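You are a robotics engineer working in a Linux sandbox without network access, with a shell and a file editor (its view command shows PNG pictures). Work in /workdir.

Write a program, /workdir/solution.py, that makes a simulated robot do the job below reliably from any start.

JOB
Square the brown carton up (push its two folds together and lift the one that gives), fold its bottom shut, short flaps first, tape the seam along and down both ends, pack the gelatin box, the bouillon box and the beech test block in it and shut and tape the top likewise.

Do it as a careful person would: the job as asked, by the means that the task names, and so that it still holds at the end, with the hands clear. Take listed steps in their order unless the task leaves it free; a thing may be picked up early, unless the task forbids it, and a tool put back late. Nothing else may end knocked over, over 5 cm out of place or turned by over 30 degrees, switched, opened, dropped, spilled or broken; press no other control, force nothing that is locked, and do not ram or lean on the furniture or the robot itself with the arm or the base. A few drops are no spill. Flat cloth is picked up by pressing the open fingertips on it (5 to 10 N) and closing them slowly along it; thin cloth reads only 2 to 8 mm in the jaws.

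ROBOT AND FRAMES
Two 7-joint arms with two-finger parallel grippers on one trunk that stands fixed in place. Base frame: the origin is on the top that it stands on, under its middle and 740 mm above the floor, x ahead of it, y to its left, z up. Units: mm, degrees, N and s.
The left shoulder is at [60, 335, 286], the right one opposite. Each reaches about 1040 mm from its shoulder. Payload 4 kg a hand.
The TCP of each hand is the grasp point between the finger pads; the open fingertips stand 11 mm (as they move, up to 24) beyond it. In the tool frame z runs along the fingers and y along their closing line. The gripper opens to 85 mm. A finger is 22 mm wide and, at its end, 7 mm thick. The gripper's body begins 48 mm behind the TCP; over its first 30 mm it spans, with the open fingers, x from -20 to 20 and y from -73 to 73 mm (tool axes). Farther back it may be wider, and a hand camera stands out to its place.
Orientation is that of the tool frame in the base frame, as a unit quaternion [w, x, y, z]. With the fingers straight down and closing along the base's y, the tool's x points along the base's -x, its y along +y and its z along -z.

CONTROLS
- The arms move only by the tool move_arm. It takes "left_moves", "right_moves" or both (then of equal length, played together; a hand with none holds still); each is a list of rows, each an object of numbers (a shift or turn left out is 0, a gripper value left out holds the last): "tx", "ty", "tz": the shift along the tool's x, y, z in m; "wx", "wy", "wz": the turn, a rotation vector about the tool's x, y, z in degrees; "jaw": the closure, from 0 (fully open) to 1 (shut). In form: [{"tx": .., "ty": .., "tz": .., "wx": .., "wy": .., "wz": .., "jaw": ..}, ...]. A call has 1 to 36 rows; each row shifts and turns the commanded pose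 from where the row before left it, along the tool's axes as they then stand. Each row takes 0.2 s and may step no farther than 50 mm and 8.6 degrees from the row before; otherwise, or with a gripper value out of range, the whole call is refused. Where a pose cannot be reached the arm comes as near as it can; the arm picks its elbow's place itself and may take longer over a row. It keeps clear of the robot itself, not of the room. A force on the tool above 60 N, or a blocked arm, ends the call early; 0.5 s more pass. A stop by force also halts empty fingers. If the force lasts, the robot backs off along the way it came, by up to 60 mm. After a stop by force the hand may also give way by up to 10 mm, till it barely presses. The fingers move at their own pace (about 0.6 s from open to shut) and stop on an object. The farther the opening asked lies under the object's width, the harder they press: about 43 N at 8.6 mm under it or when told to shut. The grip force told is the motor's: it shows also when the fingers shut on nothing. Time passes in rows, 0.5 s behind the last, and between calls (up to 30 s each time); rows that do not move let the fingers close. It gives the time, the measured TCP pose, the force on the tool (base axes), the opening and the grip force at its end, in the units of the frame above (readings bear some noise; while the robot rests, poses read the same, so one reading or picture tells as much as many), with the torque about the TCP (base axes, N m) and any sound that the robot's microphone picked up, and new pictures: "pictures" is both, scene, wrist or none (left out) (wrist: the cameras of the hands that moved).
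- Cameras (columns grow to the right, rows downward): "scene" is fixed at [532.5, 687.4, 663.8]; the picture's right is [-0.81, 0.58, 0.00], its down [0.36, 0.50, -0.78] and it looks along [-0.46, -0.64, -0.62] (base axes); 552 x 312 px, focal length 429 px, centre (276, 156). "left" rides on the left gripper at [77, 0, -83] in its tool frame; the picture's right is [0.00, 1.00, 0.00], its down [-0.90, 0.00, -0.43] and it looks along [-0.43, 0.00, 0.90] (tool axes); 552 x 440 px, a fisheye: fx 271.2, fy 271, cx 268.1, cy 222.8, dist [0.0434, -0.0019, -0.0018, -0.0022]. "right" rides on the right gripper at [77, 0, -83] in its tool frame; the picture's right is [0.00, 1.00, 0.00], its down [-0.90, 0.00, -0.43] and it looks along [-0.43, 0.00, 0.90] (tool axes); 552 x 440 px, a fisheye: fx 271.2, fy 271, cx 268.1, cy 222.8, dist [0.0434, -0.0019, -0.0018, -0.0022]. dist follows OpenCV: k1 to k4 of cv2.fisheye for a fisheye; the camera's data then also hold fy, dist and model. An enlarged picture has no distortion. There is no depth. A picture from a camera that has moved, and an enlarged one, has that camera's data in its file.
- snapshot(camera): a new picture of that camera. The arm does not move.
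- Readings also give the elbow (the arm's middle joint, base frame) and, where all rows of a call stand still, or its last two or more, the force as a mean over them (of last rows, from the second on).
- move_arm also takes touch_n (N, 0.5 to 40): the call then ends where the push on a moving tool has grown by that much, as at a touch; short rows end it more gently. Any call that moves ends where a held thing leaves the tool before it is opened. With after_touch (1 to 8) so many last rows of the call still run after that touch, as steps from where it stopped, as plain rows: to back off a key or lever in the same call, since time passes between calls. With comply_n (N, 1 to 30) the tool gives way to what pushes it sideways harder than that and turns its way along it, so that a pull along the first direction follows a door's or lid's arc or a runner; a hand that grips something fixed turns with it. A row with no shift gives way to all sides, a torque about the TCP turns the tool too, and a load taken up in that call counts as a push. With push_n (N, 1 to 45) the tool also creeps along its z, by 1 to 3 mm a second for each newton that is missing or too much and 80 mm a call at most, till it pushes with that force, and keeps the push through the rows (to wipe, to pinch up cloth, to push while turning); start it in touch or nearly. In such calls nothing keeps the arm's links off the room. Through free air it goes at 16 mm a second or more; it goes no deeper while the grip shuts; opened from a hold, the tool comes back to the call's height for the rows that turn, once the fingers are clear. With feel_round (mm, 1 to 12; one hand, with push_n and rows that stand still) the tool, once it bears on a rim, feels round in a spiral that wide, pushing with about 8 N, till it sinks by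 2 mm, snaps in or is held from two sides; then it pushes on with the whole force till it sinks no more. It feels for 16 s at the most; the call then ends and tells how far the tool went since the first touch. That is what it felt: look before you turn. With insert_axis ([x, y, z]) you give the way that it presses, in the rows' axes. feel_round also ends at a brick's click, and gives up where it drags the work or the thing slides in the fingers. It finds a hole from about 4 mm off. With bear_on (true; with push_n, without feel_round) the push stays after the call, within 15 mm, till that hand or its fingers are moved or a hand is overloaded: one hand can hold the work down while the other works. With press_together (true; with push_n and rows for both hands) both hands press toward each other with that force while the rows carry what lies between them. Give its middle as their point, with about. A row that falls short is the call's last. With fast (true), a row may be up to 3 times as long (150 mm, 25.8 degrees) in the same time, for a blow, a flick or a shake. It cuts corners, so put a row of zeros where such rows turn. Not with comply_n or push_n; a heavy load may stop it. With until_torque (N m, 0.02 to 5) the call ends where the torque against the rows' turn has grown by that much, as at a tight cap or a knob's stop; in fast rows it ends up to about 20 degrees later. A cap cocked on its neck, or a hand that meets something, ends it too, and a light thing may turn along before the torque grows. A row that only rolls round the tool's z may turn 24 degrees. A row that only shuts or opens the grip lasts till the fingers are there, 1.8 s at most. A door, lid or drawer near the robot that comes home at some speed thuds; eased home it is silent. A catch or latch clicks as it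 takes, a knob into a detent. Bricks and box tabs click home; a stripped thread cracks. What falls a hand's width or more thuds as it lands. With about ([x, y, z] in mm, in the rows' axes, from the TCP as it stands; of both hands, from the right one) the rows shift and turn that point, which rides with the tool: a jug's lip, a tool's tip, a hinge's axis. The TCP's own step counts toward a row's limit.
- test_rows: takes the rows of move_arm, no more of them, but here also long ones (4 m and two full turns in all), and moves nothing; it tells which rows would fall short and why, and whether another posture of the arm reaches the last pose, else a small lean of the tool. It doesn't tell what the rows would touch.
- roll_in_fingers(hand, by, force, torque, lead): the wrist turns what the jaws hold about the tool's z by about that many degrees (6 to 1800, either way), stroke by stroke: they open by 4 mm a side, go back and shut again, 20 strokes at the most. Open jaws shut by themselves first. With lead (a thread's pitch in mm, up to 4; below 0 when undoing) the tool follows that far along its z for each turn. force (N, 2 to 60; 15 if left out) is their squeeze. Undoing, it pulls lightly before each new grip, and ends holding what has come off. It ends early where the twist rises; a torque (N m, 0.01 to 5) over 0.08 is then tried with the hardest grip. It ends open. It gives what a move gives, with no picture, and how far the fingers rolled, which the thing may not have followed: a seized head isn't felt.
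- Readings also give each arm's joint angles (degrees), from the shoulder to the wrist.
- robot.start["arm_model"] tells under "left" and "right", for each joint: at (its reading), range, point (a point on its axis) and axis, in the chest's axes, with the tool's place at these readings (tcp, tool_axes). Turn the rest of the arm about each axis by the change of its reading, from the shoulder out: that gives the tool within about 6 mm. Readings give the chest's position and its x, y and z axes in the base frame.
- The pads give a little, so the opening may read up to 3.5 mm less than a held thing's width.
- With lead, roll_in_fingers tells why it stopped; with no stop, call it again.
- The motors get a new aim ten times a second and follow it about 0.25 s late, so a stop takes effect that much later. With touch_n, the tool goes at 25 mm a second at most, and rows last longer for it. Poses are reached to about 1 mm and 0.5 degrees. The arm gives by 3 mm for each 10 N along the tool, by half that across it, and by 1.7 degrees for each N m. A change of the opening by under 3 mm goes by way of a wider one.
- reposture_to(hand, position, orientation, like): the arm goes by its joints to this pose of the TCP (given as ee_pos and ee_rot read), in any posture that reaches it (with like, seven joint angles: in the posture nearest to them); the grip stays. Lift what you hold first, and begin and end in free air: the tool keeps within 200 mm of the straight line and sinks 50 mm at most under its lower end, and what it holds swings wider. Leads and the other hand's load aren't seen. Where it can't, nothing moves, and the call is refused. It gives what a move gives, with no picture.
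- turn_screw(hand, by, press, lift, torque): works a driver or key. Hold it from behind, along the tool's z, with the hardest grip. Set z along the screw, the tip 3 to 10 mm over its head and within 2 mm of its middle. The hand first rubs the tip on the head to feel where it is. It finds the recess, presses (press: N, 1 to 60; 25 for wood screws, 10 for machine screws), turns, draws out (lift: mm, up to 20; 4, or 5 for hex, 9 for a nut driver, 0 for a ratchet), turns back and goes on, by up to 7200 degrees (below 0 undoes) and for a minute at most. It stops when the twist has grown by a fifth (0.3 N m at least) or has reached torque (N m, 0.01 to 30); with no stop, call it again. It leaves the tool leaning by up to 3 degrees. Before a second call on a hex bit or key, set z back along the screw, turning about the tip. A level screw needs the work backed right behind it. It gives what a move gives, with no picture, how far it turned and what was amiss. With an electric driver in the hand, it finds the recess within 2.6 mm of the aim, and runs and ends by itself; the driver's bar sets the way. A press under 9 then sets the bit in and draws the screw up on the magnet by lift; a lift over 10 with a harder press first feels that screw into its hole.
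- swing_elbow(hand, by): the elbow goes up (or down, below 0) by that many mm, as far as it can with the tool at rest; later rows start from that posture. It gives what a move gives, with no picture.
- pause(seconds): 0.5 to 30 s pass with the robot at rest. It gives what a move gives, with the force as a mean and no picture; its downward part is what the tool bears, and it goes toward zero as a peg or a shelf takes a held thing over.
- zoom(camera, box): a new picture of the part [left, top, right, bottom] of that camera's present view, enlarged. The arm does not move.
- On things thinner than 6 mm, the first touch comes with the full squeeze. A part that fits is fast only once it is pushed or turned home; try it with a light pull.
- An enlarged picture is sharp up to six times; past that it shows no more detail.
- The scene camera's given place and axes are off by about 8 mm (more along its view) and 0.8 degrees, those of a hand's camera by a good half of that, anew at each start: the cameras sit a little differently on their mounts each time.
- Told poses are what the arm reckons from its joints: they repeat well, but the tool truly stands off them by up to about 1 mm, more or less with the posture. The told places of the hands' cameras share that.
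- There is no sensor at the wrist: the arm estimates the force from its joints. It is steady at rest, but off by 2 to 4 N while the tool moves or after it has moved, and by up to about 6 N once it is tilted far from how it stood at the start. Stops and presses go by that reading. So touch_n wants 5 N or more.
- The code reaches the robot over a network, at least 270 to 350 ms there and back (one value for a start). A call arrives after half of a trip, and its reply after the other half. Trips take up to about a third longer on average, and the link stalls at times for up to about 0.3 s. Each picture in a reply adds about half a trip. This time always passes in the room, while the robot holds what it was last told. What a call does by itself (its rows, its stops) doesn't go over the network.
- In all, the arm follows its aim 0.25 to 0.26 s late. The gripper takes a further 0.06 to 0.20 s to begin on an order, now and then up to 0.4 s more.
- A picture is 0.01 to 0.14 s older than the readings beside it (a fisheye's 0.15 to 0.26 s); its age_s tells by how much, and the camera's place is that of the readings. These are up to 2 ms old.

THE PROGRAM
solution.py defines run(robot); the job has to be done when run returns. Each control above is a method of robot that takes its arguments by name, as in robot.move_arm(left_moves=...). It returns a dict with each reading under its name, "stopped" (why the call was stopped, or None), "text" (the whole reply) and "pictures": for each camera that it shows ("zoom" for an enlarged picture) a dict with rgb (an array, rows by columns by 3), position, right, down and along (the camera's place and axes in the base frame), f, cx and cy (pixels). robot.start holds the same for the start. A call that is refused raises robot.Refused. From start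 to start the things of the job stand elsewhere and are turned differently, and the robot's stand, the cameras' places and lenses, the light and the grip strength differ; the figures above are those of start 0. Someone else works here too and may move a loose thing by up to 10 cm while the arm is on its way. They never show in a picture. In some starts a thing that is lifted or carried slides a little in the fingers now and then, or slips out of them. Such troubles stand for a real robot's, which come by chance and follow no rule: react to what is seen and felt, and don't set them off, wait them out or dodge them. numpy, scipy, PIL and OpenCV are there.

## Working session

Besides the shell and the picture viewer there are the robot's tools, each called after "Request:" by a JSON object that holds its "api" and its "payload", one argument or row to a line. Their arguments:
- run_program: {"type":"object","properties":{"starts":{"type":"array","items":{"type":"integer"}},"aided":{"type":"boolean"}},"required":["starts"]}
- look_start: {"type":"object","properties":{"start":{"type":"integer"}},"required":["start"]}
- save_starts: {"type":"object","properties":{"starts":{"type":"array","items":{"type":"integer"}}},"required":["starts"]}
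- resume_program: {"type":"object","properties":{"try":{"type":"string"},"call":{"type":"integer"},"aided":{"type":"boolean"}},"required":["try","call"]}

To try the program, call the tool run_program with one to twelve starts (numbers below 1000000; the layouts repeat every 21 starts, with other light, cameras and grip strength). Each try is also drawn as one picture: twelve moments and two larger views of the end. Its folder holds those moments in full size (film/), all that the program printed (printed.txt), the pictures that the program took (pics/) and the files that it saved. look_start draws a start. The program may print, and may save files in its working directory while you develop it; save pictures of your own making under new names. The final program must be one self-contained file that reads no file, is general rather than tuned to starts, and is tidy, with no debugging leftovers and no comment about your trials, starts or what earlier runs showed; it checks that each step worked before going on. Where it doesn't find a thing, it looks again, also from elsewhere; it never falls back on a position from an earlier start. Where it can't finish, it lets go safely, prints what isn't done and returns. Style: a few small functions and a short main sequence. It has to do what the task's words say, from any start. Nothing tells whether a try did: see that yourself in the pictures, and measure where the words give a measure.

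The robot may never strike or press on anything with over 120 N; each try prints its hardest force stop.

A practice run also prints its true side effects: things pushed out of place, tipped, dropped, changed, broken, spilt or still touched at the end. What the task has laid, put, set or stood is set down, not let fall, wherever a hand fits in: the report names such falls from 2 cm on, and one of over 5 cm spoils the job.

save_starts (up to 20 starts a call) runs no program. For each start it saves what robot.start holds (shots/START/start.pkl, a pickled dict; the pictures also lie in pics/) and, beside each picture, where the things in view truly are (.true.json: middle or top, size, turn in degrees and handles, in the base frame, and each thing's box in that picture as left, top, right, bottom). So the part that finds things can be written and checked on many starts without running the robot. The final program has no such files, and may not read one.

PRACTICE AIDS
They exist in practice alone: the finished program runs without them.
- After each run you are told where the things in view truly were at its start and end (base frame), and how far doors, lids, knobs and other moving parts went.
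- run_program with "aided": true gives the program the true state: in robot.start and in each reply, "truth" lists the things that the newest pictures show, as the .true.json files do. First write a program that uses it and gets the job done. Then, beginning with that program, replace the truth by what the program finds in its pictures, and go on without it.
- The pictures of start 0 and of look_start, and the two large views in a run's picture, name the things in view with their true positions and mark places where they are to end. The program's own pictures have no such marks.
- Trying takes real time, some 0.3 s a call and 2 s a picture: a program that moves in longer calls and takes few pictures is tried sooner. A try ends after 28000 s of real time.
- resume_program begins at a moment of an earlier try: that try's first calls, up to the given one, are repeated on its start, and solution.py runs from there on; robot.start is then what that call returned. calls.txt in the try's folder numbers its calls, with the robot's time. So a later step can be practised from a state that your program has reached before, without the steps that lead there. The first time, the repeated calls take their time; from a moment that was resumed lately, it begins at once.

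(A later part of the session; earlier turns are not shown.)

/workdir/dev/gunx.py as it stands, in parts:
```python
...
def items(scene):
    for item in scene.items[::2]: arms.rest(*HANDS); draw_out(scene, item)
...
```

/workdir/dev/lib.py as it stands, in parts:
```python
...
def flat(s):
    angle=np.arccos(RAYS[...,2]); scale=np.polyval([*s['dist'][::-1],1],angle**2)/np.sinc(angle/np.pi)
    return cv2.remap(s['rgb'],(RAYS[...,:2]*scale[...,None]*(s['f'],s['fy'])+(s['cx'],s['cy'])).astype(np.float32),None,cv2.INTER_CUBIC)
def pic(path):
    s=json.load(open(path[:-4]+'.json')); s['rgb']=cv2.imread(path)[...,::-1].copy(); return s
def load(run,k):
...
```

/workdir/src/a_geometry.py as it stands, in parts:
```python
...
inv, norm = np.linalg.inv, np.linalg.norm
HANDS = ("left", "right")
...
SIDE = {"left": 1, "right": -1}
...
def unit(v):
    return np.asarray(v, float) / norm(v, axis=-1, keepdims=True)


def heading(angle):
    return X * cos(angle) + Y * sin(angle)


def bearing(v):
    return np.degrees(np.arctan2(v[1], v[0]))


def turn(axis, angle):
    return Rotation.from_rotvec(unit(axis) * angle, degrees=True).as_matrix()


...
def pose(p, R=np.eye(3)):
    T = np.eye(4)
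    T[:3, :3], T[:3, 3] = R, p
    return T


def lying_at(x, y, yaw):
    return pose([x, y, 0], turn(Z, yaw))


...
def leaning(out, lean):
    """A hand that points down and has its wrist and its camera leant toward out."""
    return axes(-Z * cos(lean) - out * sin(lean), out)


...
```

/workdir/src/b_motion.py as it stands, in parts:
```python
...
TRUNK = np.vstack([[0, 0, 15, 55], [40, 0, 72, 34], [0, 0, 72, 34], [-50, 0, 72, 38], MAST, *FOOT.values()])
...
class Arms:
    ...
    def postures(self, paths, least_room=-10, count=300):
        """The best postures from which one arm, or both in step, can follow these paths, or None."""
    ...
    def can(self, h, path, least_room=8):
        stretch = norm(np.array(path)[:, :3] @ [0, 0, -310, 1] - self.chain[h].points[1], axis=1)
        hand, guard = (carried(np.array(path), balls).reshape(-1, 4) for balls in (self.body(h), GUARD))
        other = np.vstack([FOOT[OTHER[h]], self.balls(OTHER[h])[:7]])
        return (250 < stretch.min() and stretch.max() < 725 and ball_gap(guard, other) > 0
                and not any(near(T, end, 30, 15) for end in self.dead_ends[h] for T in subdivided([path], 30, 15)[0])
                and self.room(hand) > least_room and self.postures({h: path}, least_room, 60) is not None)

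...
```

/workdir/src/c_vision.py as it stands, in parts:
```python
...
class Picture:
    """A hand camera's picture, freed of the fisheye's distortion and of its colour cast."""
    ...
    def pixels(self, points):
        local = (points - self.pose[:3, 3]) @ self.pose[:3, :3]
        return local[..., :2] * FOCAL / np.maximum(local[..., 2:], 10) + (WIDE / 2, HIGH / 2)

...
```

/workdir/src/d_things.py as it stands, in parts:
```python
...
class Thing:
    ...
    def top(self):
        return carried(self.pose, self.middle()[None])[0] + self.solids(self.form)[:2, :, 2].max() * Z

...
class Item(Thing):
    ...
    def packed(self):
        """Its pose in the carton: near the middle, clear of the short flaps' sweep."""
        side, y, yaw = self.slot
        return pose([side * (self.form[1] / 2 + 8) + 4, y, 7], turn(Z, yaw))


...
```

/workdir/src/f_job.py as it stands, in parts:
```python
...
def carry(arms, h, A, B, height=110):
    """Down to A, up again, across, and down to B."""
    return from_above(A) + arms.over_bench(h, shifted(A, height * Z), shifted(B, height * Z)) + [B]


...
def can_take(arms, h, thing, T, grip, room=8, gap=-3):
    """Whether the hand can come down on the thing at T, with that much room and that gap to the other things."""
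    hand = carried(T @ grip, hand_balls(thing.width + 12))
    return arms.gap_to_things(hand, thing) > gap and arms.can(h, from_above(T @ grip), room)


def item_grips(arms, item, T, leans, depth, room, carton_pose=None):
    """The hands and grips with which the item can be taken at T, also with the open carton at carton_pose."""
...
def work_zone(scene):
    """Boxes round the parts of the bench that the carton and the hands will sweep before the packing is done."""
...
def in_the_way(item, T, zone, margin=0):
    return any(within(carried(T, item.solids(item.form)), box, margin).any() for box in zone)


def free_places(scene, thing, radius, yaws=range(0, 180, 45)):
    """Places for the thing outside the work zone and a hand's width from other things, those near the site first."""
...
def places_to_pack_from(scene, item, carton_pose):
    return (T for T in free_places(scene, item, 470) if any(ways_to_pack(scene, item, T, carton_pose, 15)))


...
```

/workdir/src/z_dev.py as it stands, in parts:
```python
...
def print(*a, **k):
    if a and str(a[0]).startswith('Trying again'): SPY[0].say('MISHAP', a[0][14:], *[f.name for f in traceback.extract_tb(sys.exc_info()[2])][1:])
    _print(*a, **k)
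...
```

```bash
cd /workdir; ls runs/064_start80 runs/064_start80/film; ls runs/064_start80/pics | grep png | tr '\n' ' '; echo; ls runs/064_start98/pics | grep png | tr '\n' ' '; echo; cat runs/064_start80/pics/$(ls runs/064_start80/pics | grep json | tail -1) | tr -d ' \n' | cut -c1-700; echo; cat dev/ends.py; cat dev/lib.py
```

```text
runs/064_start80:
calls.txt
film
film.png
pics
printed.txt
solution.py

runs/064_start80/film:
00_0s.png
01_48s.png
02_119s.png
03_200s.png
04_315s.png
05_505s.png
06_696s.png
07_1089s.png
08_1280s.png
09_1498s.png
10_1856s.png
11_2094s.png
000_left.png 000_right.png 000_scene.png 006_right.png 008_right.png 011_right.png 014_right.png 018_left.png 021_left.png 023_left.png 026_left.png 032_left.png 050_left.png 057_right.png 075_left.png 077_left.png 079_left.png 082_left.png 085_right.png 088_right.png 090_right.png 093_right.png 098_right.png 115_right.png 121_left.png 139_left.png 144_right.png 152_right.png 155_left.png 160_left.png 168_left.png 170_right.png 175_left.png 182_left.png 184_right.png 189_right.png 190_left.png 199_left.png 201_right.png 205_right.png 206_left.png 217_right.png 219_left.png 230_left.png 231_right.png 238_left.png 243_right.png 263_left.png 267_right.png 273_right.png 280_right.png 282_left.png 286_right.png 287_left.png 298_right.png 299_left.png 305_left.png 307_right.png 316_left.png 321_left.png 324_right.png 328_right.png 336_left.png 350_left.png 375_left.png 380_left.png 387_right.png 391_left.png 397_left.png 399_left.png 401_left.png 403_left.png 406_right.png 409_right.png 411_right.png 413_right.png 417_left.png 421_left.png 424_right.png 429_right.png 437_left.png 449_left.png 475_left.png 480_left.png 487_right.png 491_left.png 504_left.png 505_right.png 515_left.png 520_right.png 526_right.png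 527_left.png 532_left.png 534_right.png 545_left.png 559_left.png 568_left.png 583_left.png 589_left.png 595_right.png 608_right.png 614_right.png 618_right.png 631_right.png 638_right.png 645_right.png 646_left.png 656_right.png 657_left.png 663_left.png 665_right.png 677_left.png 681_left.png 684_right.png 688_right.png 698_left.png 711_left.png 733_left.png 738_left.png 745_right.png 748_left.png 
000_left.png 000_right.png 000_scene.png 006_right.png 009_right.png 012_right.png 015_right.png 020_left.png 022_left.png 025_left.png 028_left.png 032_left.png 050_left.png 055_left.png 074_left.png 081_left.png 091_left.png 093_right.png 098_left.png 099_right.png 108_right.png 110_left.png 116_left.png 117_right.png 129_left.png 131_right.png 141_left.png 142_right.png 152_right.png 157_left.png 162_left.png 170_left.png 172_right.png 179_left.png 180_right.png 191_left.png 192_right.png 198_right.png 203_left.png 210_right.png 214_right.png 217_left.png 222_left.png 233_right.png 247_right.png 274_right.png 284_left.png 286_left.png 288_left.png 290_left.png 293_right.png 295_right.png 297_right.png 300_right.png 304_right.png 308_right.png 312_left.png 316_left.png 328_right.png 343_right.png 364_right.png 369_right.png 375_left.png 378_left.png 388_left.png 389_right.png 398_right.png 404_left.png 409_left.png 410_right.png 415_right.png 418_left.png 427_left.png 440_left.png 447_left.png 453_left.png 465_left.png 471_left.png 477_left.png 494_left.png 501_right.png 513_right.png 519_right.png 523_left.png 524_right.png 535_left.png 536_right.png 542_right.png 546_left.png 554_right.png 558_right.png 561_left.png 565_left.png 576_right.png 591_right.png 614_right.png 619_right.png 624_left.png 627_left.png 
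{"position":[470.4,-82.2,373.3],"right":[0.0094,-1.0,0.0001],"down":[-0.8133,-0.0076,0.5818],"along":[-0.5818,-0.0056,-0.8133],"f":271.2,"cx":268.1,"cy":222.8,"fy":271.0,"dist":[0.0434,-0.0019,-0.0018,-0.0022],"model":"fisheye","age_s":0.167}

"""ends.py GLOB: mosaic of the checking pictures of both seams"""
exec(open('/workdir/dev/lib.py').read())
import os
rows=[]
for d in sorted(glob.glob('/workdir/runs/'+sys.argv[1])):
    run=d.split('/')[3]; ims=[]
    fs=sorted(glob.glob(d+'/taped*.pkl'),key=lambda f:int(os.path.basename(f)[5:-4]))
    if len(fs)<4: continue
    for f in fs[:2]+fs[-2:]:
        n=int(os.path.basename(f)[5:-4]);c=Carton();c.pose,c.stance,end=pickle.load(open(f,'rb'));p=shot(run,n)
        m=p.pixels(carried(c.pose,np.array([[end*50,0,c.rim]],float)))[0].astype(int)
        ims.append(cv2.resize(p.rgb[m[1]-100:m[1]+100,m[0]-100:m[0]+100],(230,230),interpolation=cv2.INTER_CUBIC))
    im=np.vstack(ims); cv2.putText(im,run[9:],(4,18),0,.6,(255,255,0),2); rows.append(im)
cv2.imwrite('/tmp/ends.png',np.hstack(rows)[...,::-1])
import sys,glob,pickle,json
for f in sorted(glob.glob('/workdir/src/[a-y]*.py')): exec(compile(open(f).read(),f,'exec'))
np.set_printoptions(precision=1,suppress=True,linewidth=170)
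def state(run,k): return pickle.load(open(f'/workdir/runs/{run}/state{k:02d}.pkl','rb'))
def shot(run,n):
    h,s,b=pickle.load(open(f'/workdir/runs/{run}/shot{n:03d}.pkl','rb')); p=Picture(s,b).correct(*state(run,int(sorted(glob.glob(f'/workdir/runs/{run}/state*'))[-1][-6:-4]))['scene']['calibration'][h]); p.rgb=flat(s); return p
def flat(s):
    angle=np.arccos(RAYS[...,2]); scale=np.polyval([*s['dist'][::-1],1],angle**2)/np.sinc(angle/np.pi)
    return cv2.remap(s['rgb'],(RAYS[...,:2]*scale[...,None]*(s['f'],s['fy'])+(s['cx'],s['cy'])).astype(np.float32),None,cv2.INTER_CUBIC)
def pic(path):
    s=json.load(open(path[:-4]+'.json')); s['rgb']=cv2.imread(path)[...,::-1].copy(); return s
def load(run,k):
    import types
    st=state(run,k); sc=Scene(types.SimpleNamespace(start=st['start'])); a=sc.arms
    a.reply,a.aim,a.furniture=st['reply'],dict(st['aim']),st['furniture']; sc.__dict__.update(st['scene'])
    for t,(T,form,stance,there) in zip(list(a.things),st['things']):
        t.pose,t.form=T,form if len(form)==len(t.form) else t.form
        if stance: t.stance=stance
    a.bench=sc.bench; sc.gun.home=sc.gun.pose
    return sc
def best(arms,h,path,n=150):
    ch=arms.chain[h]; path=subdivided([path],40,10)[0]; runs=ch.follow(path,np.random.RandomState(0).uniform(ch.low,ch.high,(n,7))*0.85)
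    if not len(runs): return 0,-99,-99,None
    play=np.minimum(runs-ch.low,ch.high-runs).min((1,2)); room=arms.clearance(h,runs.reshape(-1,7),True,True).reshape(len(runs),-1).min(1)
    i=np.argmax(np.minimum(play,room/2)); return len(runs),round(play[i]),round(room[i]),runs[i]
def overlay(p,thing,T=None,form=None,colour=(0,255,0),im=None):
    im=p.rgb.copy() if im is None else im
    for s in carried(thing.pose if T is None else T,thing.solids(thing.form if form is None else form)):
        cv2.polylines(im,[cv2.convexHull((p.pixels(s)*16).astype(np.int32))],True,colour,1,cv2.LINE_AA,4)
    return im
```

```bash
cd /workdir; cat > dev/ends2.py <<'E'
"""ends2.py GLOB [size] [all]: mosaic of the checking pictures of both seams, for runs of the clean file"""
exec(open('/workdir/dev/lib.py').read())
rows=[]; S=int(sys.argv[2]) if len(sys.argv)>2 else 170; ALL=len(sys.argv)>3
for d in sorted(glob.glob('/workdir/runs/'+sys.argv[1])):
    run=d.split('/')[3]; bot=[];top=[]
    for f in sorted(glob.glob(d+'/pics/*t.png')):
        s=json.load(open(f[:-4]+'.json')); z=s['position'][2]
        for rim,l in ((177,bot),(103.5,top)):
            if min(abs(z-rim-270),abs(z-rim-330))<2.2 and int(f.split('/')[-1][:3])>60:
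                s=pic(f); p=Picture(s,TRUNK[:0]); a=p.pose[:3,:3]@turn(X,10)@Z; edge=p.pose[:3,3]+a*(rim-z)/a[2]
                out=(p.pose[:3,3]-edge)*[1,1,0]
                if not 120<norm(out)<156: continue
                m=p.pixels((edge-55*unit(out))[None])[0].astype(int)
                im=cv2.resize(flat(s)[m[1]-100:m[1]+100,m[0]-100:m[0]+100],(S,S),interpolation=cv2.INTER_CUBIC)
                cv2.putText(im,f.split('/')[-1][:3],(4,S-6),0,.4,(255,255,255),1); l.append(im)
    if len(top)<2 or len(bot)<2: print(run,'incomplete'); continue
    im=np.hstack(bot+top) if ALL else np.vstack(bot[-2:]+top[-2:]); cv2.putText(im,run[9:],(4,18),0,.6,(255,255,0),2); rows.append(im)
cv2.imwrite('/tmp/ends.png',np.hstack(rows)[...,::-1])
E
python3 dev/ends2.py '064_*' 180
```

```text
064_start75 incomplete
```

View /tmp/ends.png

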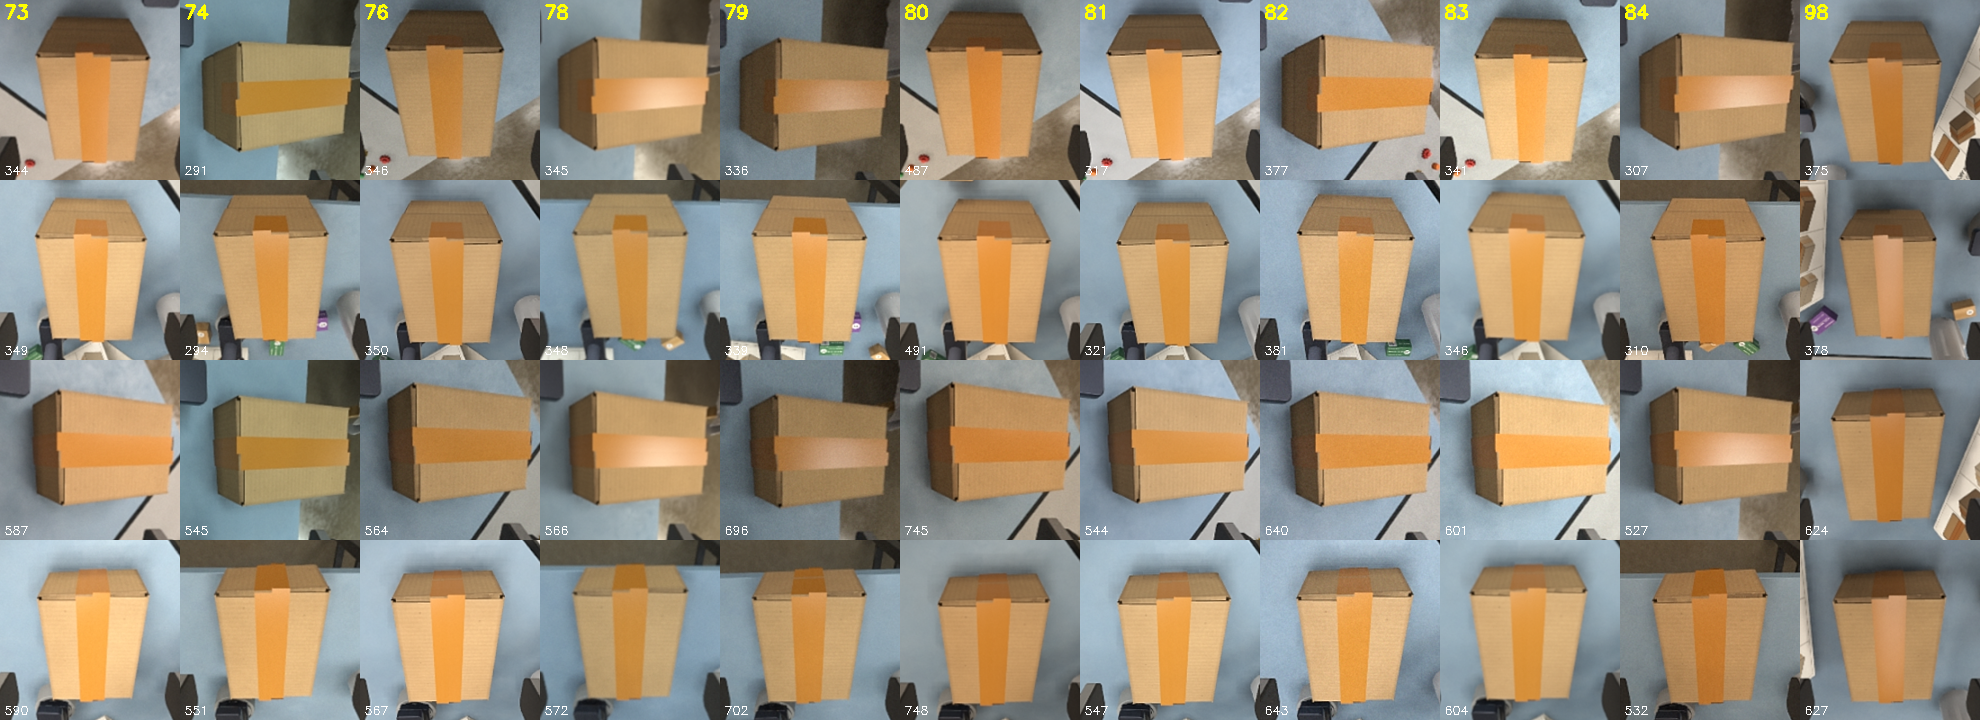

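```bash
cd /workdir; cat > /tmp/p.py <<'E'
import sys,cv2,numpy as np,glob
ims=[]
for a in sys.argv[2:]:
    r,n=a.split(':'); f=glob.glob(f'/workdir/runs/{r}/pics/{int(n):03d}_*.png')[0]; im=cv2.imread(f); cv2.putText(im,a[9:],(4,18),0,.6,(0,255,255),2); ims.append(im)
k=int(sys.argv[1]); ims+=[np.zeros_like(ims[0])]*(-len(ims)%k)
cv2.imwrite('/tmp/v.png',np.vstack([np.hstack(ims[i:i+k]) for i in range(0,len(ims),k)]))
E
python3 /tmp/p.py 3 064_start80:387 064_start80:391 064_start80:487 064_start98:233 064_start98:247 064_start98:274
cat > dev/packed2.py <<'E'
"""packed2.py GLOB: the look into the carton after the third thing"""
exec(open('/workdir/dev/lib.py').read())
ims=[]
for d in sorted(glob.glob('/workdir/runs/'+sys.argv[1])):
    fs=sorted(glob.glob(d+'/pics/*t.png')); n=[int(f.split('/')[-1][:3]) for f in fs]
    pairs=[i for i in range(3,len(fs)-1) if n[i+1]==n[i]+1]
    if len(pairs)<6: continue
    f=fs[pairs[-2]-1]; s=pic(f); p=Picture(s,TRUNK[:0]); c=np.array([[230,-88,60.]]) if p.pose[1,3]<0 else np.array([[234,85,60.]])
    m=p.pixels(c)[0].astype(int); im=cv2.resize(flat(s)[m[1]-100:m[1]+100,m[0]-100:m[0]+100],(170,170)); cv2.putText(im,d.split('start')[1],(4,18),0,.6,(255,255,0),2); ims.append(im)
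cv2.imwrite('/tmp/packed.png',np.hstack(ims)[...,::-1])
E
python3 dev/packed2.py '064_*'; sed -n 215,250p runs/064_start98/calls.txt | tr '\n' ';'
```

```text
215 641.6 s move_arm;216 642.6 s move_arm;217 647.2 s move_arm;218 649.2 s move_arm;219 651.5 s move_arm;220 656.9 s reposture_to;221 659.4 s reposture_to;222 662.9 s reposture_to;223 664.7 s move_arm;224 668.6 s reposture_to;225 672.0 s reposture_to;226 674.5 s reposture_to;227 676.8 s reposture_to;228 678.6 s reposture_to;229 680.6 s reposture_to;230 682.7 s reposture_to;231 683.0 s snapshot;232 687.5 s move_arm;233 690.4 s move_arm;234 691.6 s move_arm;235 693.6 s move_arm;236 699.7 s reposture_to;237 703.1 s reposture_to;238 704.7 s move_arm;239 713.4 s reposture_to;240 713.7 s snapshot;241 717.3 s reposture_to;242 717.6 s snapshot;243 721.0 s reposture_to;244 721.3 s snapshot;245 727.9 s reposture_to;246 728.2 s snapshot;247 731.1 s reposture_to;248 738.2 s reposture_to;249 738.5 s snapshot;250 744.9 s reposture_to;
```

View /tmp/v.png

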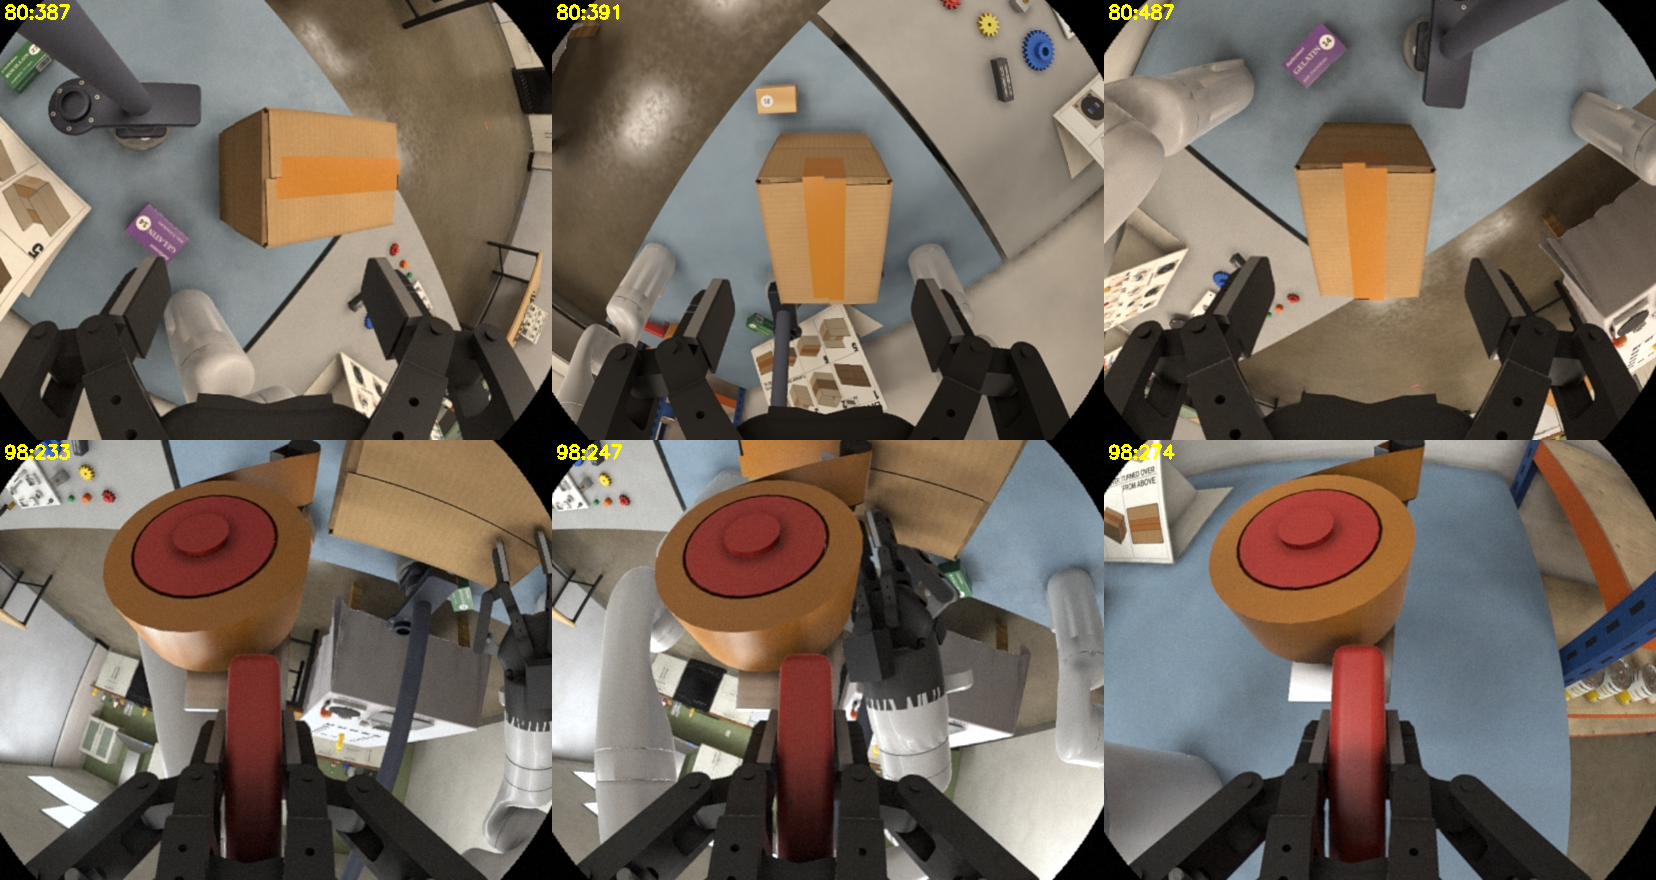

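View /tmp/packed.png

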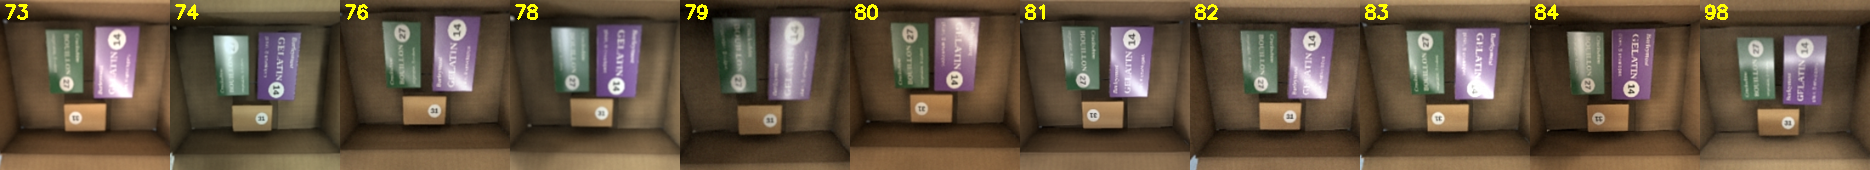

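```bash
cd /workdir; cat dev/marg.py | cut -c1-260; cat dev/reachmap.py | cut -c1-260; ls runs/064_start75/pics | grep png | head -24 | tr '\n' ' '; python3 /tmp/p.py 3 $(ls runs/064_start75/pics | grep png | sed -n '4p;5p;12p' | sed 's/_.*//; s/^/064_start75:/'); sed -n 20,40p runs/064_start75/calls.txt | tr '\n' ';'
```

```text
"""marg.py RUN FROM TO [python]: dry run; tells small joint play / room of each worked path, and how held things travel"""
import sys;sys.path.insert(0,'/workdir/dev')
import dry2
from dry2 import *
OUT=[];TR={}
def who():
    f=sys._getframe(2)
    while f.f_code.co_name in('reach','approach','best_postures','picture_from','<listcomp>','bp'): f=f.f_back
    g=f
    while g and 'scene' not in g.f_locals: g=g.f_back
    return f"{g.f_locals['scene'].step}{f.f_code.co_name[:4]}"
def culprit(s,h,r):
    B=s.chain[h].balls(r,s.body(h));c=[]
    for i in range(1,B.shape[1]):
        b=B[:,i:i+1];c+=[(box_gap(b,*x).min(),f'F{k}@{i}') for k,x in enumerate(s.furniture)]
        if i>2: c+=[(ball_gap(b,TRUNK).min(),f'T@{i}')]
        if i<12: c+=[(box_gap(b,*t.box()).min(),f'{t.name[:3]}@{i}') for t in s.standing()]+[((b[...,2]-b[...,3]).min(),'top')]
    return min(c+[(ball_gap(B[:,11:],B[:,:4]).min(),'self'),(ball_gap(B[:,12:24],B[:,4:9]).min(),'self2')])[1]
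_bp=Arms.best_postures
def bp(s,paths):
    q=_bp(s,paths)
    for h,path in paths.items():
        ch=s.chain[h];r=ch.follow(subdivided([path],40,10)[0],q[h][None])
        if not len(r): OUT.append(f'{who()}.{h[0]}:lost'); continue
        P=np.minimum(r[0]-ch.low,ch.high-r[0]).min(0);room=s.clearance(h,r[0],True,True).min()
        if P.min()<1 or room<6: OUT.append(f'{who()}.{h[0]}:'+''.join(f'j{j+1}' for j in range(7) if P[j]<1)+f'r{room:.0f}'+culprit(s,h,r[0])*int(room<6))
    return q
Arms.best_postures=bp
_hop=Arms.hop
def hop(s,h,T,q):
    if h in s.held:
        t=TR.setdefault('t',[0,0,0]);t[0]=max(t[0],T[2,3]);t[1]+=1.1+np.abs(q-s.joints(h)).max()/21
    return _hop(s,h,T,q)
Arms.hop=hop
_put=dry2.put_down
def put(scene,h,goal,*a):
    t,g=scene.arms.held[h];_put(scene,h,goal,*a);z,sec,_=TR.pop('t')
    if t is scene.gun or z>270 or sec>12: OUT.append(f"[{scene.step}{t.name[:3]} {h[0]}{np.degrees(np.arccos(-g[2,2])):.0f} z{z:.0f} {sec:.0f}s]")
dry2.put_down=put
_restore=dry2.restore
def restore(spy,st):
    sc=_restore(spy,st)
    if st['n']<45: sc.site,sc.flat_place=sites(sc)
    exec(' '.join(sys.argv[4:]),globals(),dict(sc=sc));return sc
def sites(sc):
    c=copy(sc);c.map_bench=c.find_all=lambda p:0;c.take_stock([]);return c.site,c.flat_place
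dry2.restore=restore
d=sys.argv[1];k=int(sys.argv[2]);st=pickle.load(open(f'/workdir/runs/{d}/state{k:02d}.pkl','rb'));print(d[-7:],*sys.argv[4:],end=' ')
run(Dry(st['start'],st['reply']),(d,k),int(sys.argv[3]))
print('  ',*OUT,*[f'near{k[0]}{k[1]}-{k[2]}:{v}' for k,v in dry2.NEAR.items() if v<8])
"""reachmap.py RUN STEP x0 x1 y0 y1 step: g = gripped, s = stroked, X = out of reach"""
exec(open('/workdir/dev/lib.py').read())
run,k=sys.argv[1],int(sys.argv[2]); x0,x1,y0,y1,d=map(int,sys.argv[3:8])
sc=load(run,k); a=sc.arms; it=sc.items[0]; a.things=[sc.carton,sc.gun,it]; rs=np.random.RandomState(1)
for h in HANDS:
    T=pose([350,420*SIDE[h],380],leaning(heading(45*SIDE[h]),0)); a.reply[h+'_joint angles']=a.postures({h:[T]})[h]; a.aim[h]=T
class Found(Exception): pass
def stop(*x): raise Found
sc.approach=stop
def so(hs,o):
    for h in hs: a.reply[h+'_grip_width']=o
a.set_opening=so
print(run,'y from',y1,'to',y0)
for x in range(x1,x0-1,-d):
    row=''
    for y in range(y1,y0-1,-d):
        it.pose=lying_at(x,y,rs.uniform(0,180)); b=carried(it.pose,it.balls()); so(HANDS,85)
        if not within(it.top()[None],sc.bench,-25).all(): row+=' '; continue
        if min(a.room(b),a.gap_to_things(b,it))<-12: row+='#'; continue
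        if any(item_grips(a,it,it.pose,(0,20,-20,35),20,8)) or any(item_grips(a,it,it.pose,(0,10,-10,25,-25,40),16,3)): row+='.'; continue
        try: draw_out(sc,it)
        except Found: row+='s'
        except OutOfReach: row+='X'
    print(f'{x:5d}',' '.join(row))
000_left.png 000_right.png 000_scene.png 005_right.png 009_right.png 012_right.png 015_right.png 020_left.png 022_left.png 025_left.png 028_left.png 034_left.png 047_left.png 049_left.png 051_left.png 054_left.png 058_right.png 061_right.png 063_right.png 066_right.png 076_left.png 078_left.png 080_left.png 083_left.png 20 86.2 s reposture_to;21 112.9 s reposture_to;22 115.5 s reposture_to;23 115.8 s snapshot;24 120.8 s move_arm;25 123.7 s move_arm;26 128.6 s move_arm;27 130.8 s move_arm;28 133.5 s reposture_to;29 136.2 s reposture_to;30 137.9 s reposture_to;31 146.8 s reposture_to;32 147.1 s snapshot;33 150.7 s reposture_to;34 151.1 s snapshot;35 154.4 s reposture_to;36 154.7 s snapshot;37 161.3 s reposture_to;38 161.6 s snapshot;39 164.6 s reposture_to;40 171.8 s reposture_to;
```

View /tmp/v.png

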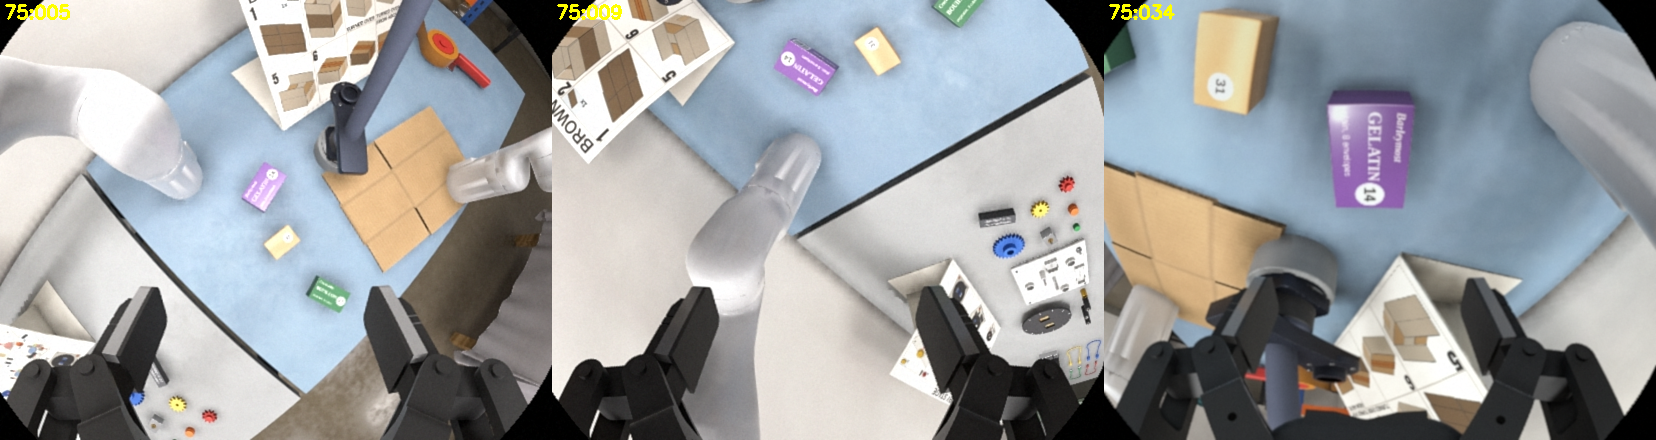

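```bash
cd /workdir; export OMP_NUM_THREADS=1; cat dev/dry2.py | cut -c1-250; cat > /tmp/t75.py <<'E'
exec(open('/workdir/dev/lib.py').read())
import time
sc=load('061_start54',1); a=sc.arms
for it,p in zip(sc.items,[(29,-190,139),(300,-28,61),(194,-123,129+90)]): it.pose=lying_at(*p)
for h in HANDS:
    T=pose([350,420*SIDE[h],380],leaning(heading(45*SIDE[h]),0)); a.reply[h+'_joint angles']=a.postures({h:[T]})[h]; a.aim[h]=T
it=sc.items[0]; zone=work_zone(sc)
print([ (i,T[:2,3].round(),h.round()) for i,(T,h) in enumerate(zone) if in_the_way(it,it.pose,[(T,h)])])
d=lambda h,g:(h,round(np.degrees(np.arctan2(-g[0,2],-g[2,2]))),round(g[0,0]))
print([d(*g) for g in item_grips(a,it,it.pose,(0,20,-20,35),20,8)])
print([d(*g) for g in item_grips(a,it,it.pose,(0,10,-10,25,-25,40),16,3)])
t=time.time(); P=list(free_places(sc,it,950)); print(len(P),time.time()-t)
t=time.time(); Q=list(places_to_pack_from(sc,it,sc.site)); print([(*T[:2,3].round(),round(bearing(T[:3,0]))) for T in Q],time.time()-t)
E
python3 /tmp/t75.py | sed 's/np.float64//g'
```

```text
"""python3 dev/dry2.py RUNGLOB STEP [STOP]  |  python3 dev/dry2.py survey START"""
import sys,glob,pickle
for f in sorted(glob.glob('/workdir/src/*.py')): exec(compile(open(f).read(),f,'exec'))
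class Dry:
    class Refused(Exception): pass
    def __init__(s,start,reply):
        s.start=start;s.s=dict(reply,text='',stopped=None);s.ch={h:Chain(start['arm_model'][h],np.array(start['chest position'])) for h in HANDS}
    def set(s,h,q,T):
        *v,w=Rotation.from_matrix(T[:3,:3]).as_quat();s.s[h+'_joint angles']=list(q);s.s[h+'_ee_pos']=list(T[:3,3]);s.s[h+'_ee_rot']=[w,*v]
    def move_arm(s,**kw):
        s.s['text']=''
        for h in HANDS:
            rows=kw.get(h+'_moves')
            if not rows: continue
            w,*v=s.s[h+'_ee_rot'];T=pose(s.s[h+'_ee_pos'],Rotation.from_quat([*v,w]).as_matrix());q=np.array([s.s[h+'_joint angles']])
            for r in rows:
                T=T@pose([1000*r.get(k,0) for k in('tx','ty','tz')],Rotation.from_rotvec([r.get(k,0) for k in('wx','wy','wz')],degrees=True).as_matrix())
                q,ok=s.ch[h].solve(T,q,30)
                if not ok[0]: s.s['text']=f'!!!! {h} SHORT'
                bystanders(h,T)
                if 'jaw' in r:
                    s.s[h+'_grip_width']=round(85*(1-r['jaw']),1);f=sys._getframe()
                    while f:
                        if f.f_code.co_name=='hand_over' and r['jaw']==1: s.s[h+'_grip_width']=22;s.s[h+'_finger_force']=40
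                        if f.f_code.co_name=='pick_up' and s.s[h+'_grip_width']<f.f_locals['width']: s.s[h+'_grip_width']=f.f_locals['width'];s.s[h+'_finger_force']=10
                        f=f.f_back
            s.set(h,q[0],T);n=len(rows)
        s.s['clock']+=0.2*n+0.8
        B=[s.ch[h].balls(np.array([s.s[h+'_joint angles']]),hand_balls(s.s[h+'_grip_width']))[0] for h in HANDS]
        g=min(ball_gap(*B),*[ball_gap(b[3:],TRUNK) for b in B])
        if g<10: s.s['text']+=f' !!!! gap {g:.0f}'
        if sys._getframe(3).f_code.co_name=='finish' and sys._getframe(3).f_locals.get('tilt')==2: s.s['text']+=' snap'
        return dict(s.s)
    def reposture_to(s,hand,position,orientation,like):
        s.s['clock']+=1.5+np.abs(np.array(like)-s.s[hand+'_joint angles']).max()/35
        w,*v=orientation;s.set(hand,like,pose(position,Rotation.from_quat([*v,w]).as_matrix()));return dict(s.s)
NEAR={}
def bystanders(h,T):
    f=sys._getframe();L={}
    while f: L[f.f_code.co_name]=f.f_locals;f=f.f_back
    if 'attempt' not in L: return
    scene=L['attempt']['scene'];mine=[L[k]['thing'] for k in('pick_up','put_down') if k in L]
    sets={'hand':carried(T,scene.arms.body(h))};c=scene.carton
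    if 'roll_over' in L and 'paths' in L['roll_over'] and len(L['move']['paths'][h])>5:
        S=c.solids(c.form);P=np.vstack([np.linspace(S[:,i],S[:,j],12).reshape(-1,3) for i,j in((0,4),(3,7),(2,6),(0,2),(4,6))])
        sets['carton']=np.c_[carried(T@inv(L['roll_over']['paths'][h][2])@c.pose,P),np.zeros(len(P))]
    for t in scene.arms.standing():
        if t is not c and t not in mine:
            for k,B in sets.items():
                g=box_gap(B,*t.box());key=(scene.step,k[0]+h[0],t.name[:3])
                if g<NEAR.get(key,15): NEAR[key]=round(g)
def give(s,h): return np.array([0,8*SIDE[h],6.])
Arms.give=give
def is_taped(*a): return True
DevScene.is_packed=lambda s,i,p: s.arms.things.remove(i) or True
def press(self,x,z,tilt,normal): self.arms.move({self.h:self.tool(x,z,tilt)},step=5,angle=3)
Taping.press=press
DevScene.fit=lambda s,t,p,g,**k:(g[len(g)//2],t.form) if p[0] is None else Scene.fit(s,t,p,g)
_reach=Arms.best_postures
def reach(s,paths):
    try: return _reach(s,paths)
    except Failed:
      for h,path in paths.items():
        path=subdivided([path],40,10)[0]
        ch=s.chain[h];seeds=np.random.RandomState(1).uniform(ch.low,ch.high,(200,7))*0.8;runs=ch.follow(path,seeds)
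        print('WHY',h,'runs',len(runs),'stretch',norm(np.array(path)[:,:3]@[0,0,-310,1]-ch.points[1],axis=1).round()[::max(1,len(path)//10)])
        if not len(runs): print('   prefix',[(k,len(ch.follow(path[:k],seeds))) for k in range(1,len(path)+1,max(1,len(path)//8))])
        else:
            res=[]
            for r in runs:
                B=ch.balls(r,s.body(h));res.append([ball_gap(B[:,3:],TRUNK).min(),ball_gap(B[:,3:],s.balls(OTHER[h])).min(),ball_gap(B[:,11:],B[:,:4]).min(),ball_gap(B[:,12:24],B[:,4:9]).min(),*[box_gap(B[:,1:],*b).min() for b in s.furniture],min(box
            print('   trunk other self self2 furn*5 things table',np.round(max(res,key=min)))
      raise
Arms.best_postures=reach
if __name__=='__main__':
  if sys.argv[1]=='survey':
    for k in sys.argv[2:]:
        st=pickle.load(open(f'/workdir/shots/{k}/start.pkl','rb'));spy=Spy(Dry(st,st));arms=Arms(spy);t0=time.time()
        arms.furniture = [(pose(out * (reach + 1000)), np.array([1000, 1000, height])) for out, reach, height in
                          ((X, 610, 2000), (-X, 90, 2000), (Y, 700, 2000), (-Y, 700, 2000), (X, 380, 280))]
        arms.move({h: shifted(arms.aim[h], (400 - arms.aim[h][2, 3]) * Z) for h in HANDS})
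        for h in sorted(HANDS, key=lambda h: SIDE[h] * arms.aim[h][1, 3]):
            arms.rest(OTHER[h])
            for T in survey_views(h): arms.reach(h,[T])
        print(k,spy.n,arms.reply['clock'],time.time()-t0)
  else:
    for d in sorted(glob.glob('/workdir/runs/'+sys.argv[1])):
        k=int(sys.argv[2]);st=pickle.load(open(d+f'/state{k:02d}.pkl','rb'));print(d,end=' ')
        run(Dry(st['start'],st['reply']),(d.split('/')[-1],k),int(sys.argv[3]) if len(sys.argv)>3 else 99)
        print(*[l[:170] for l in open('/tmp/log.txt') if '!!!!' in l][:4],end='')Traceback (most recent call last):
  File "/tmp/t75.py", line 7, in <module>
    it=sc.items[0]; zone=work_zone(sc)
                         ~~~~~~~~~^^^^
  File "/workdir/src/f_job.py", line 89, in work_zone
    zone += [(T, carton.bounds()[1] + 15) for start in (carton.pose, scene.flat_place) for T in sliding(scene, start)]
                                                                                                ~~~~~~~^^^^^^^^^^^^^^
  File "/workdir/src/f_job.py", line 217, in sliding
    detour = max(0, 80 - apart(start, scene.flat_place)[0]) * SIDE[scene.gun_hand] * Y
                         ~~~~~^^^^^^^^^^^^^^^^^^^^^^^^^
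  File "/workdir/src/a_geometry.py", line 95, in apart
    return norm(A[:3, 3] - B[:3, 3]), norm(turn_of(A[:3, :3].T @ B[:3, :3]))
                           ~^^^^^^^
TypeError: 'NoneType' object is not subscriptable
```

```bash
cd /workdir; export OMP_NUM_THREADS=1; sed -i "s/^    a.bench=sc.bench; sc.gun.home=sc.gun.pose/&; sc.flat_place=lying_at(215,0,90) if sc.gun_hand=='left' else lying_at(230,0,-90)/" dev/lib.py; python3 /tmp/t75.py | sed 's/np.float64//g'
```

```text
[(7, array([215.,   0.]), array([200., 142.,  22.])), (8, array([215.,   0.]), array([200., 142.,  22.])), (12, array([215.,   0.]), array([200., 142.,  22.]))]
[('left', 20, -1)]
[('left', 10, -1), ('right', 25, -1), ('left', 25, -1)]
1502 2.616427421569824
[] 14.453315734863281
```

```bash
cd /workdir; export OMP_NUM_THREADS=1; sed -i '$d' /tmp/t75.py; cat >> /tmp/t75.py <<'E'
t=time.time(); R=[T for T in P if any(item_grips(a,it,T,(0,20),20,40,sc.site))]; print(len(R),time.time()-t, sorted({tuple(T[:2,3].round().astype(int).tolist()) for T in R}))
grips=list(item_grips(a,it,it.pose,(0,20,-20,35),20,8))+list(item_grips(a,it,it.pose,(0,10,-10,25,-25,40),16,3))
for h,g in grips:
    t=time.time(); G=[T@lying_at(0,0,y) for T in R for y in (0,180)]; G=[T for T in G if can_take(a,h,it,T,g,18,12)]
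    C=[T for T in G if a.can(h,carry(a,h,it.pose@g,T@g))]; print(d(h,g),len(G),len(C),time.time()-t)
E
python3 /tmp/t75.py | sed 's/np.float64//g' | tail -5
```

```text
706 32.09245014190674 [(-656, 240), (-640, 224), (-640, 240), (-640, 256), (-640, 272), (-640, 288), (-624, 208), (-624, 224), (-624, 240), (-624, 256), (-624, 272), (-624, 288), (-624, 304), (-624, 320), (-608, 192), (-608, 208), (-608, 224), (-608, 240), (-608, 256), (-608, 272), (-608, 288), (-608, 304), (-608, 320), (-608, 336), (-608, 352), (-592, 176), (-592, 192), (-592, 208), (-592, 224), (-592, 240), (-592, 256), (-592, 272), (-592, 288), (-592, 304), (-592, 320), (-592, 336), (-592, 352), (-592, 368), (-592, 384), (-576, 192), (-576, 208), (-576, 224), (-576, 240), (-576, 256), (-576, 272), (-576, 288), (-576, 304), (-576, 320), (-576, 336), (-576, 352), (-576, 368), (-576, 384), (-576, 400), (-560, 176), (-560, 192), (-560, 208), (-560, 224), (-560, 240), (-560, 256), (-560, 272), (-560, 288), (-560, 304), (-560, 320), (-560, 336), (-560, 352), (-560, 368), (-560, 384), (-560, 400), (-560, 416), (-560, 432), (-544, 176), (-544, 192), (-544, 208), (-544, 224), (-544, 240), (-544, 256), (-544, 272), (-544, 304), (-544, 320), (-544, 336), (-544, 352), (-544, 368), (-544, 384), (-544, 400), (-544, 416), (-544, 432), (-544, 448), (-528, 176), (-528, 192), (-528, 208), (-528, 224), (-528, 240), (-528, 256), (-528, 352), (-528, 368), (-528, 384), (-528, 400), (-528, 416), (-528, 432), (-528, 448), (-528, 464), (-512, 192), (-512, 208), (-512, 224), (-512, 240), (-512, 256), (-512, 368), (-512, 384), (-512, 400), (-512, 416), (-512, 432), (-512, 448), (-512, 464), (-512, 480), (-496, 208), (-496, 224), (-496, 400), (-496, 416), (-496, 432), (-496, 448), (-496, 464), (-496, 480), (-496, 496), (-480, 208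), (-480, 416), (-480, 432), (-480, 448), (-480, 464), (-480, 480), (-480, 496), (-480, 512), (-464, 432), (-464, 448), (-464, 464), (-464, 480), (-464, 496), (-464, 512), (-464, 528), (-448, 464), (-448, 480), (-448, 496), (-448, 512), (-448, 528), (-432, 480), (-432, 496), (-432, 512), (-432, 528), (-432, 544), (-416, 512), (-416, 528), (-416, 544), (-416, 560), (-400, 528), (-400, 544), (-400, 560), (-400, 576), (-384, 576), (-384, 592), (-368, 592), (-368, 608), (-352, 608), (-352, 624), (-336, 608), (-336, 624), (-336, 640), (-320, 624), (-320, 640), (-320, 656), (-304, 608), (-304, 624), (-304, 640), (-304, 656), (-304, 672), (-288, 608), (-288, 624), (-288, 640), (-288, 656), (-288, 672), (-288, 688), (-272, 608), (-272, 624), (-272, 640), (-272, 656), (-272, 672), (-272, 688), (-272, 704), (-256, 592), (-256, 608), (-256, 624), (-256, 640), (-256, 656), (-256, 672), (-256, 688), (-240, 592), (-240, 608), (-240, 624), (-240, 640), (-240, 656), (-240, 672), (-224, 576), (-224, 592), (-224, 608), (-224, 624), (-224, 640), (-224, 656), (-208, 304), (-208, 560), (-208, 576), (-208, 592), (-208, 608), (-208, 624), (-208, 640), (-192, 320), (-192, 544), (-192, 560), (-192, 576), (-192, 592), (-192, 608), (-192, 624), (-176, 336), (-176, 544), (-176, 560), (-176, 576), (-176, 592), (-176, 608), (-160, 352), (-160, 368), (-160, 528), (-160, 544), (-160, 560), (-160, 576), (-160, 592), (-144, 368), (-144, 384), (-144, 496), (-144, 512), (-144, 528), (-144, 544), (-144, 560), (-144, 576), (-128, 368), (-128, 384), (-128, 400), (-128, 416), (-128, 496), (-128, 512), (-128, 528), (-128, 544), (-128, 560), (-112, 400), (-112, 416), (-112, 432), (-112, 448), (-112, 464), (-112, 480), (-112, 496), (-112, 512), (-112, 528), (-112, 544), (-96, 400), (-96, 416), (-96, 432), (-96, 448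), (-96, 464), (-96, 480), (-96, 496), (-96, 512), (-80, 416), (-80, 432), (-80, 448), (-80, 464), (-80, 480), (-80, 496), (-64, 432), (-64, 448), (-64, 464), (-64, 480), (-48, 432), (-48, 448), (-48, 464), (-32, 448)]
('left', 20, -1) 821 0 35.344271421432495
('left', 10, -1) 932 373 99.0249195098877
('right', 25, -1) 17 0 1.9077770709991455
('left', 25, -1) 786 0 32.98949217796326
```

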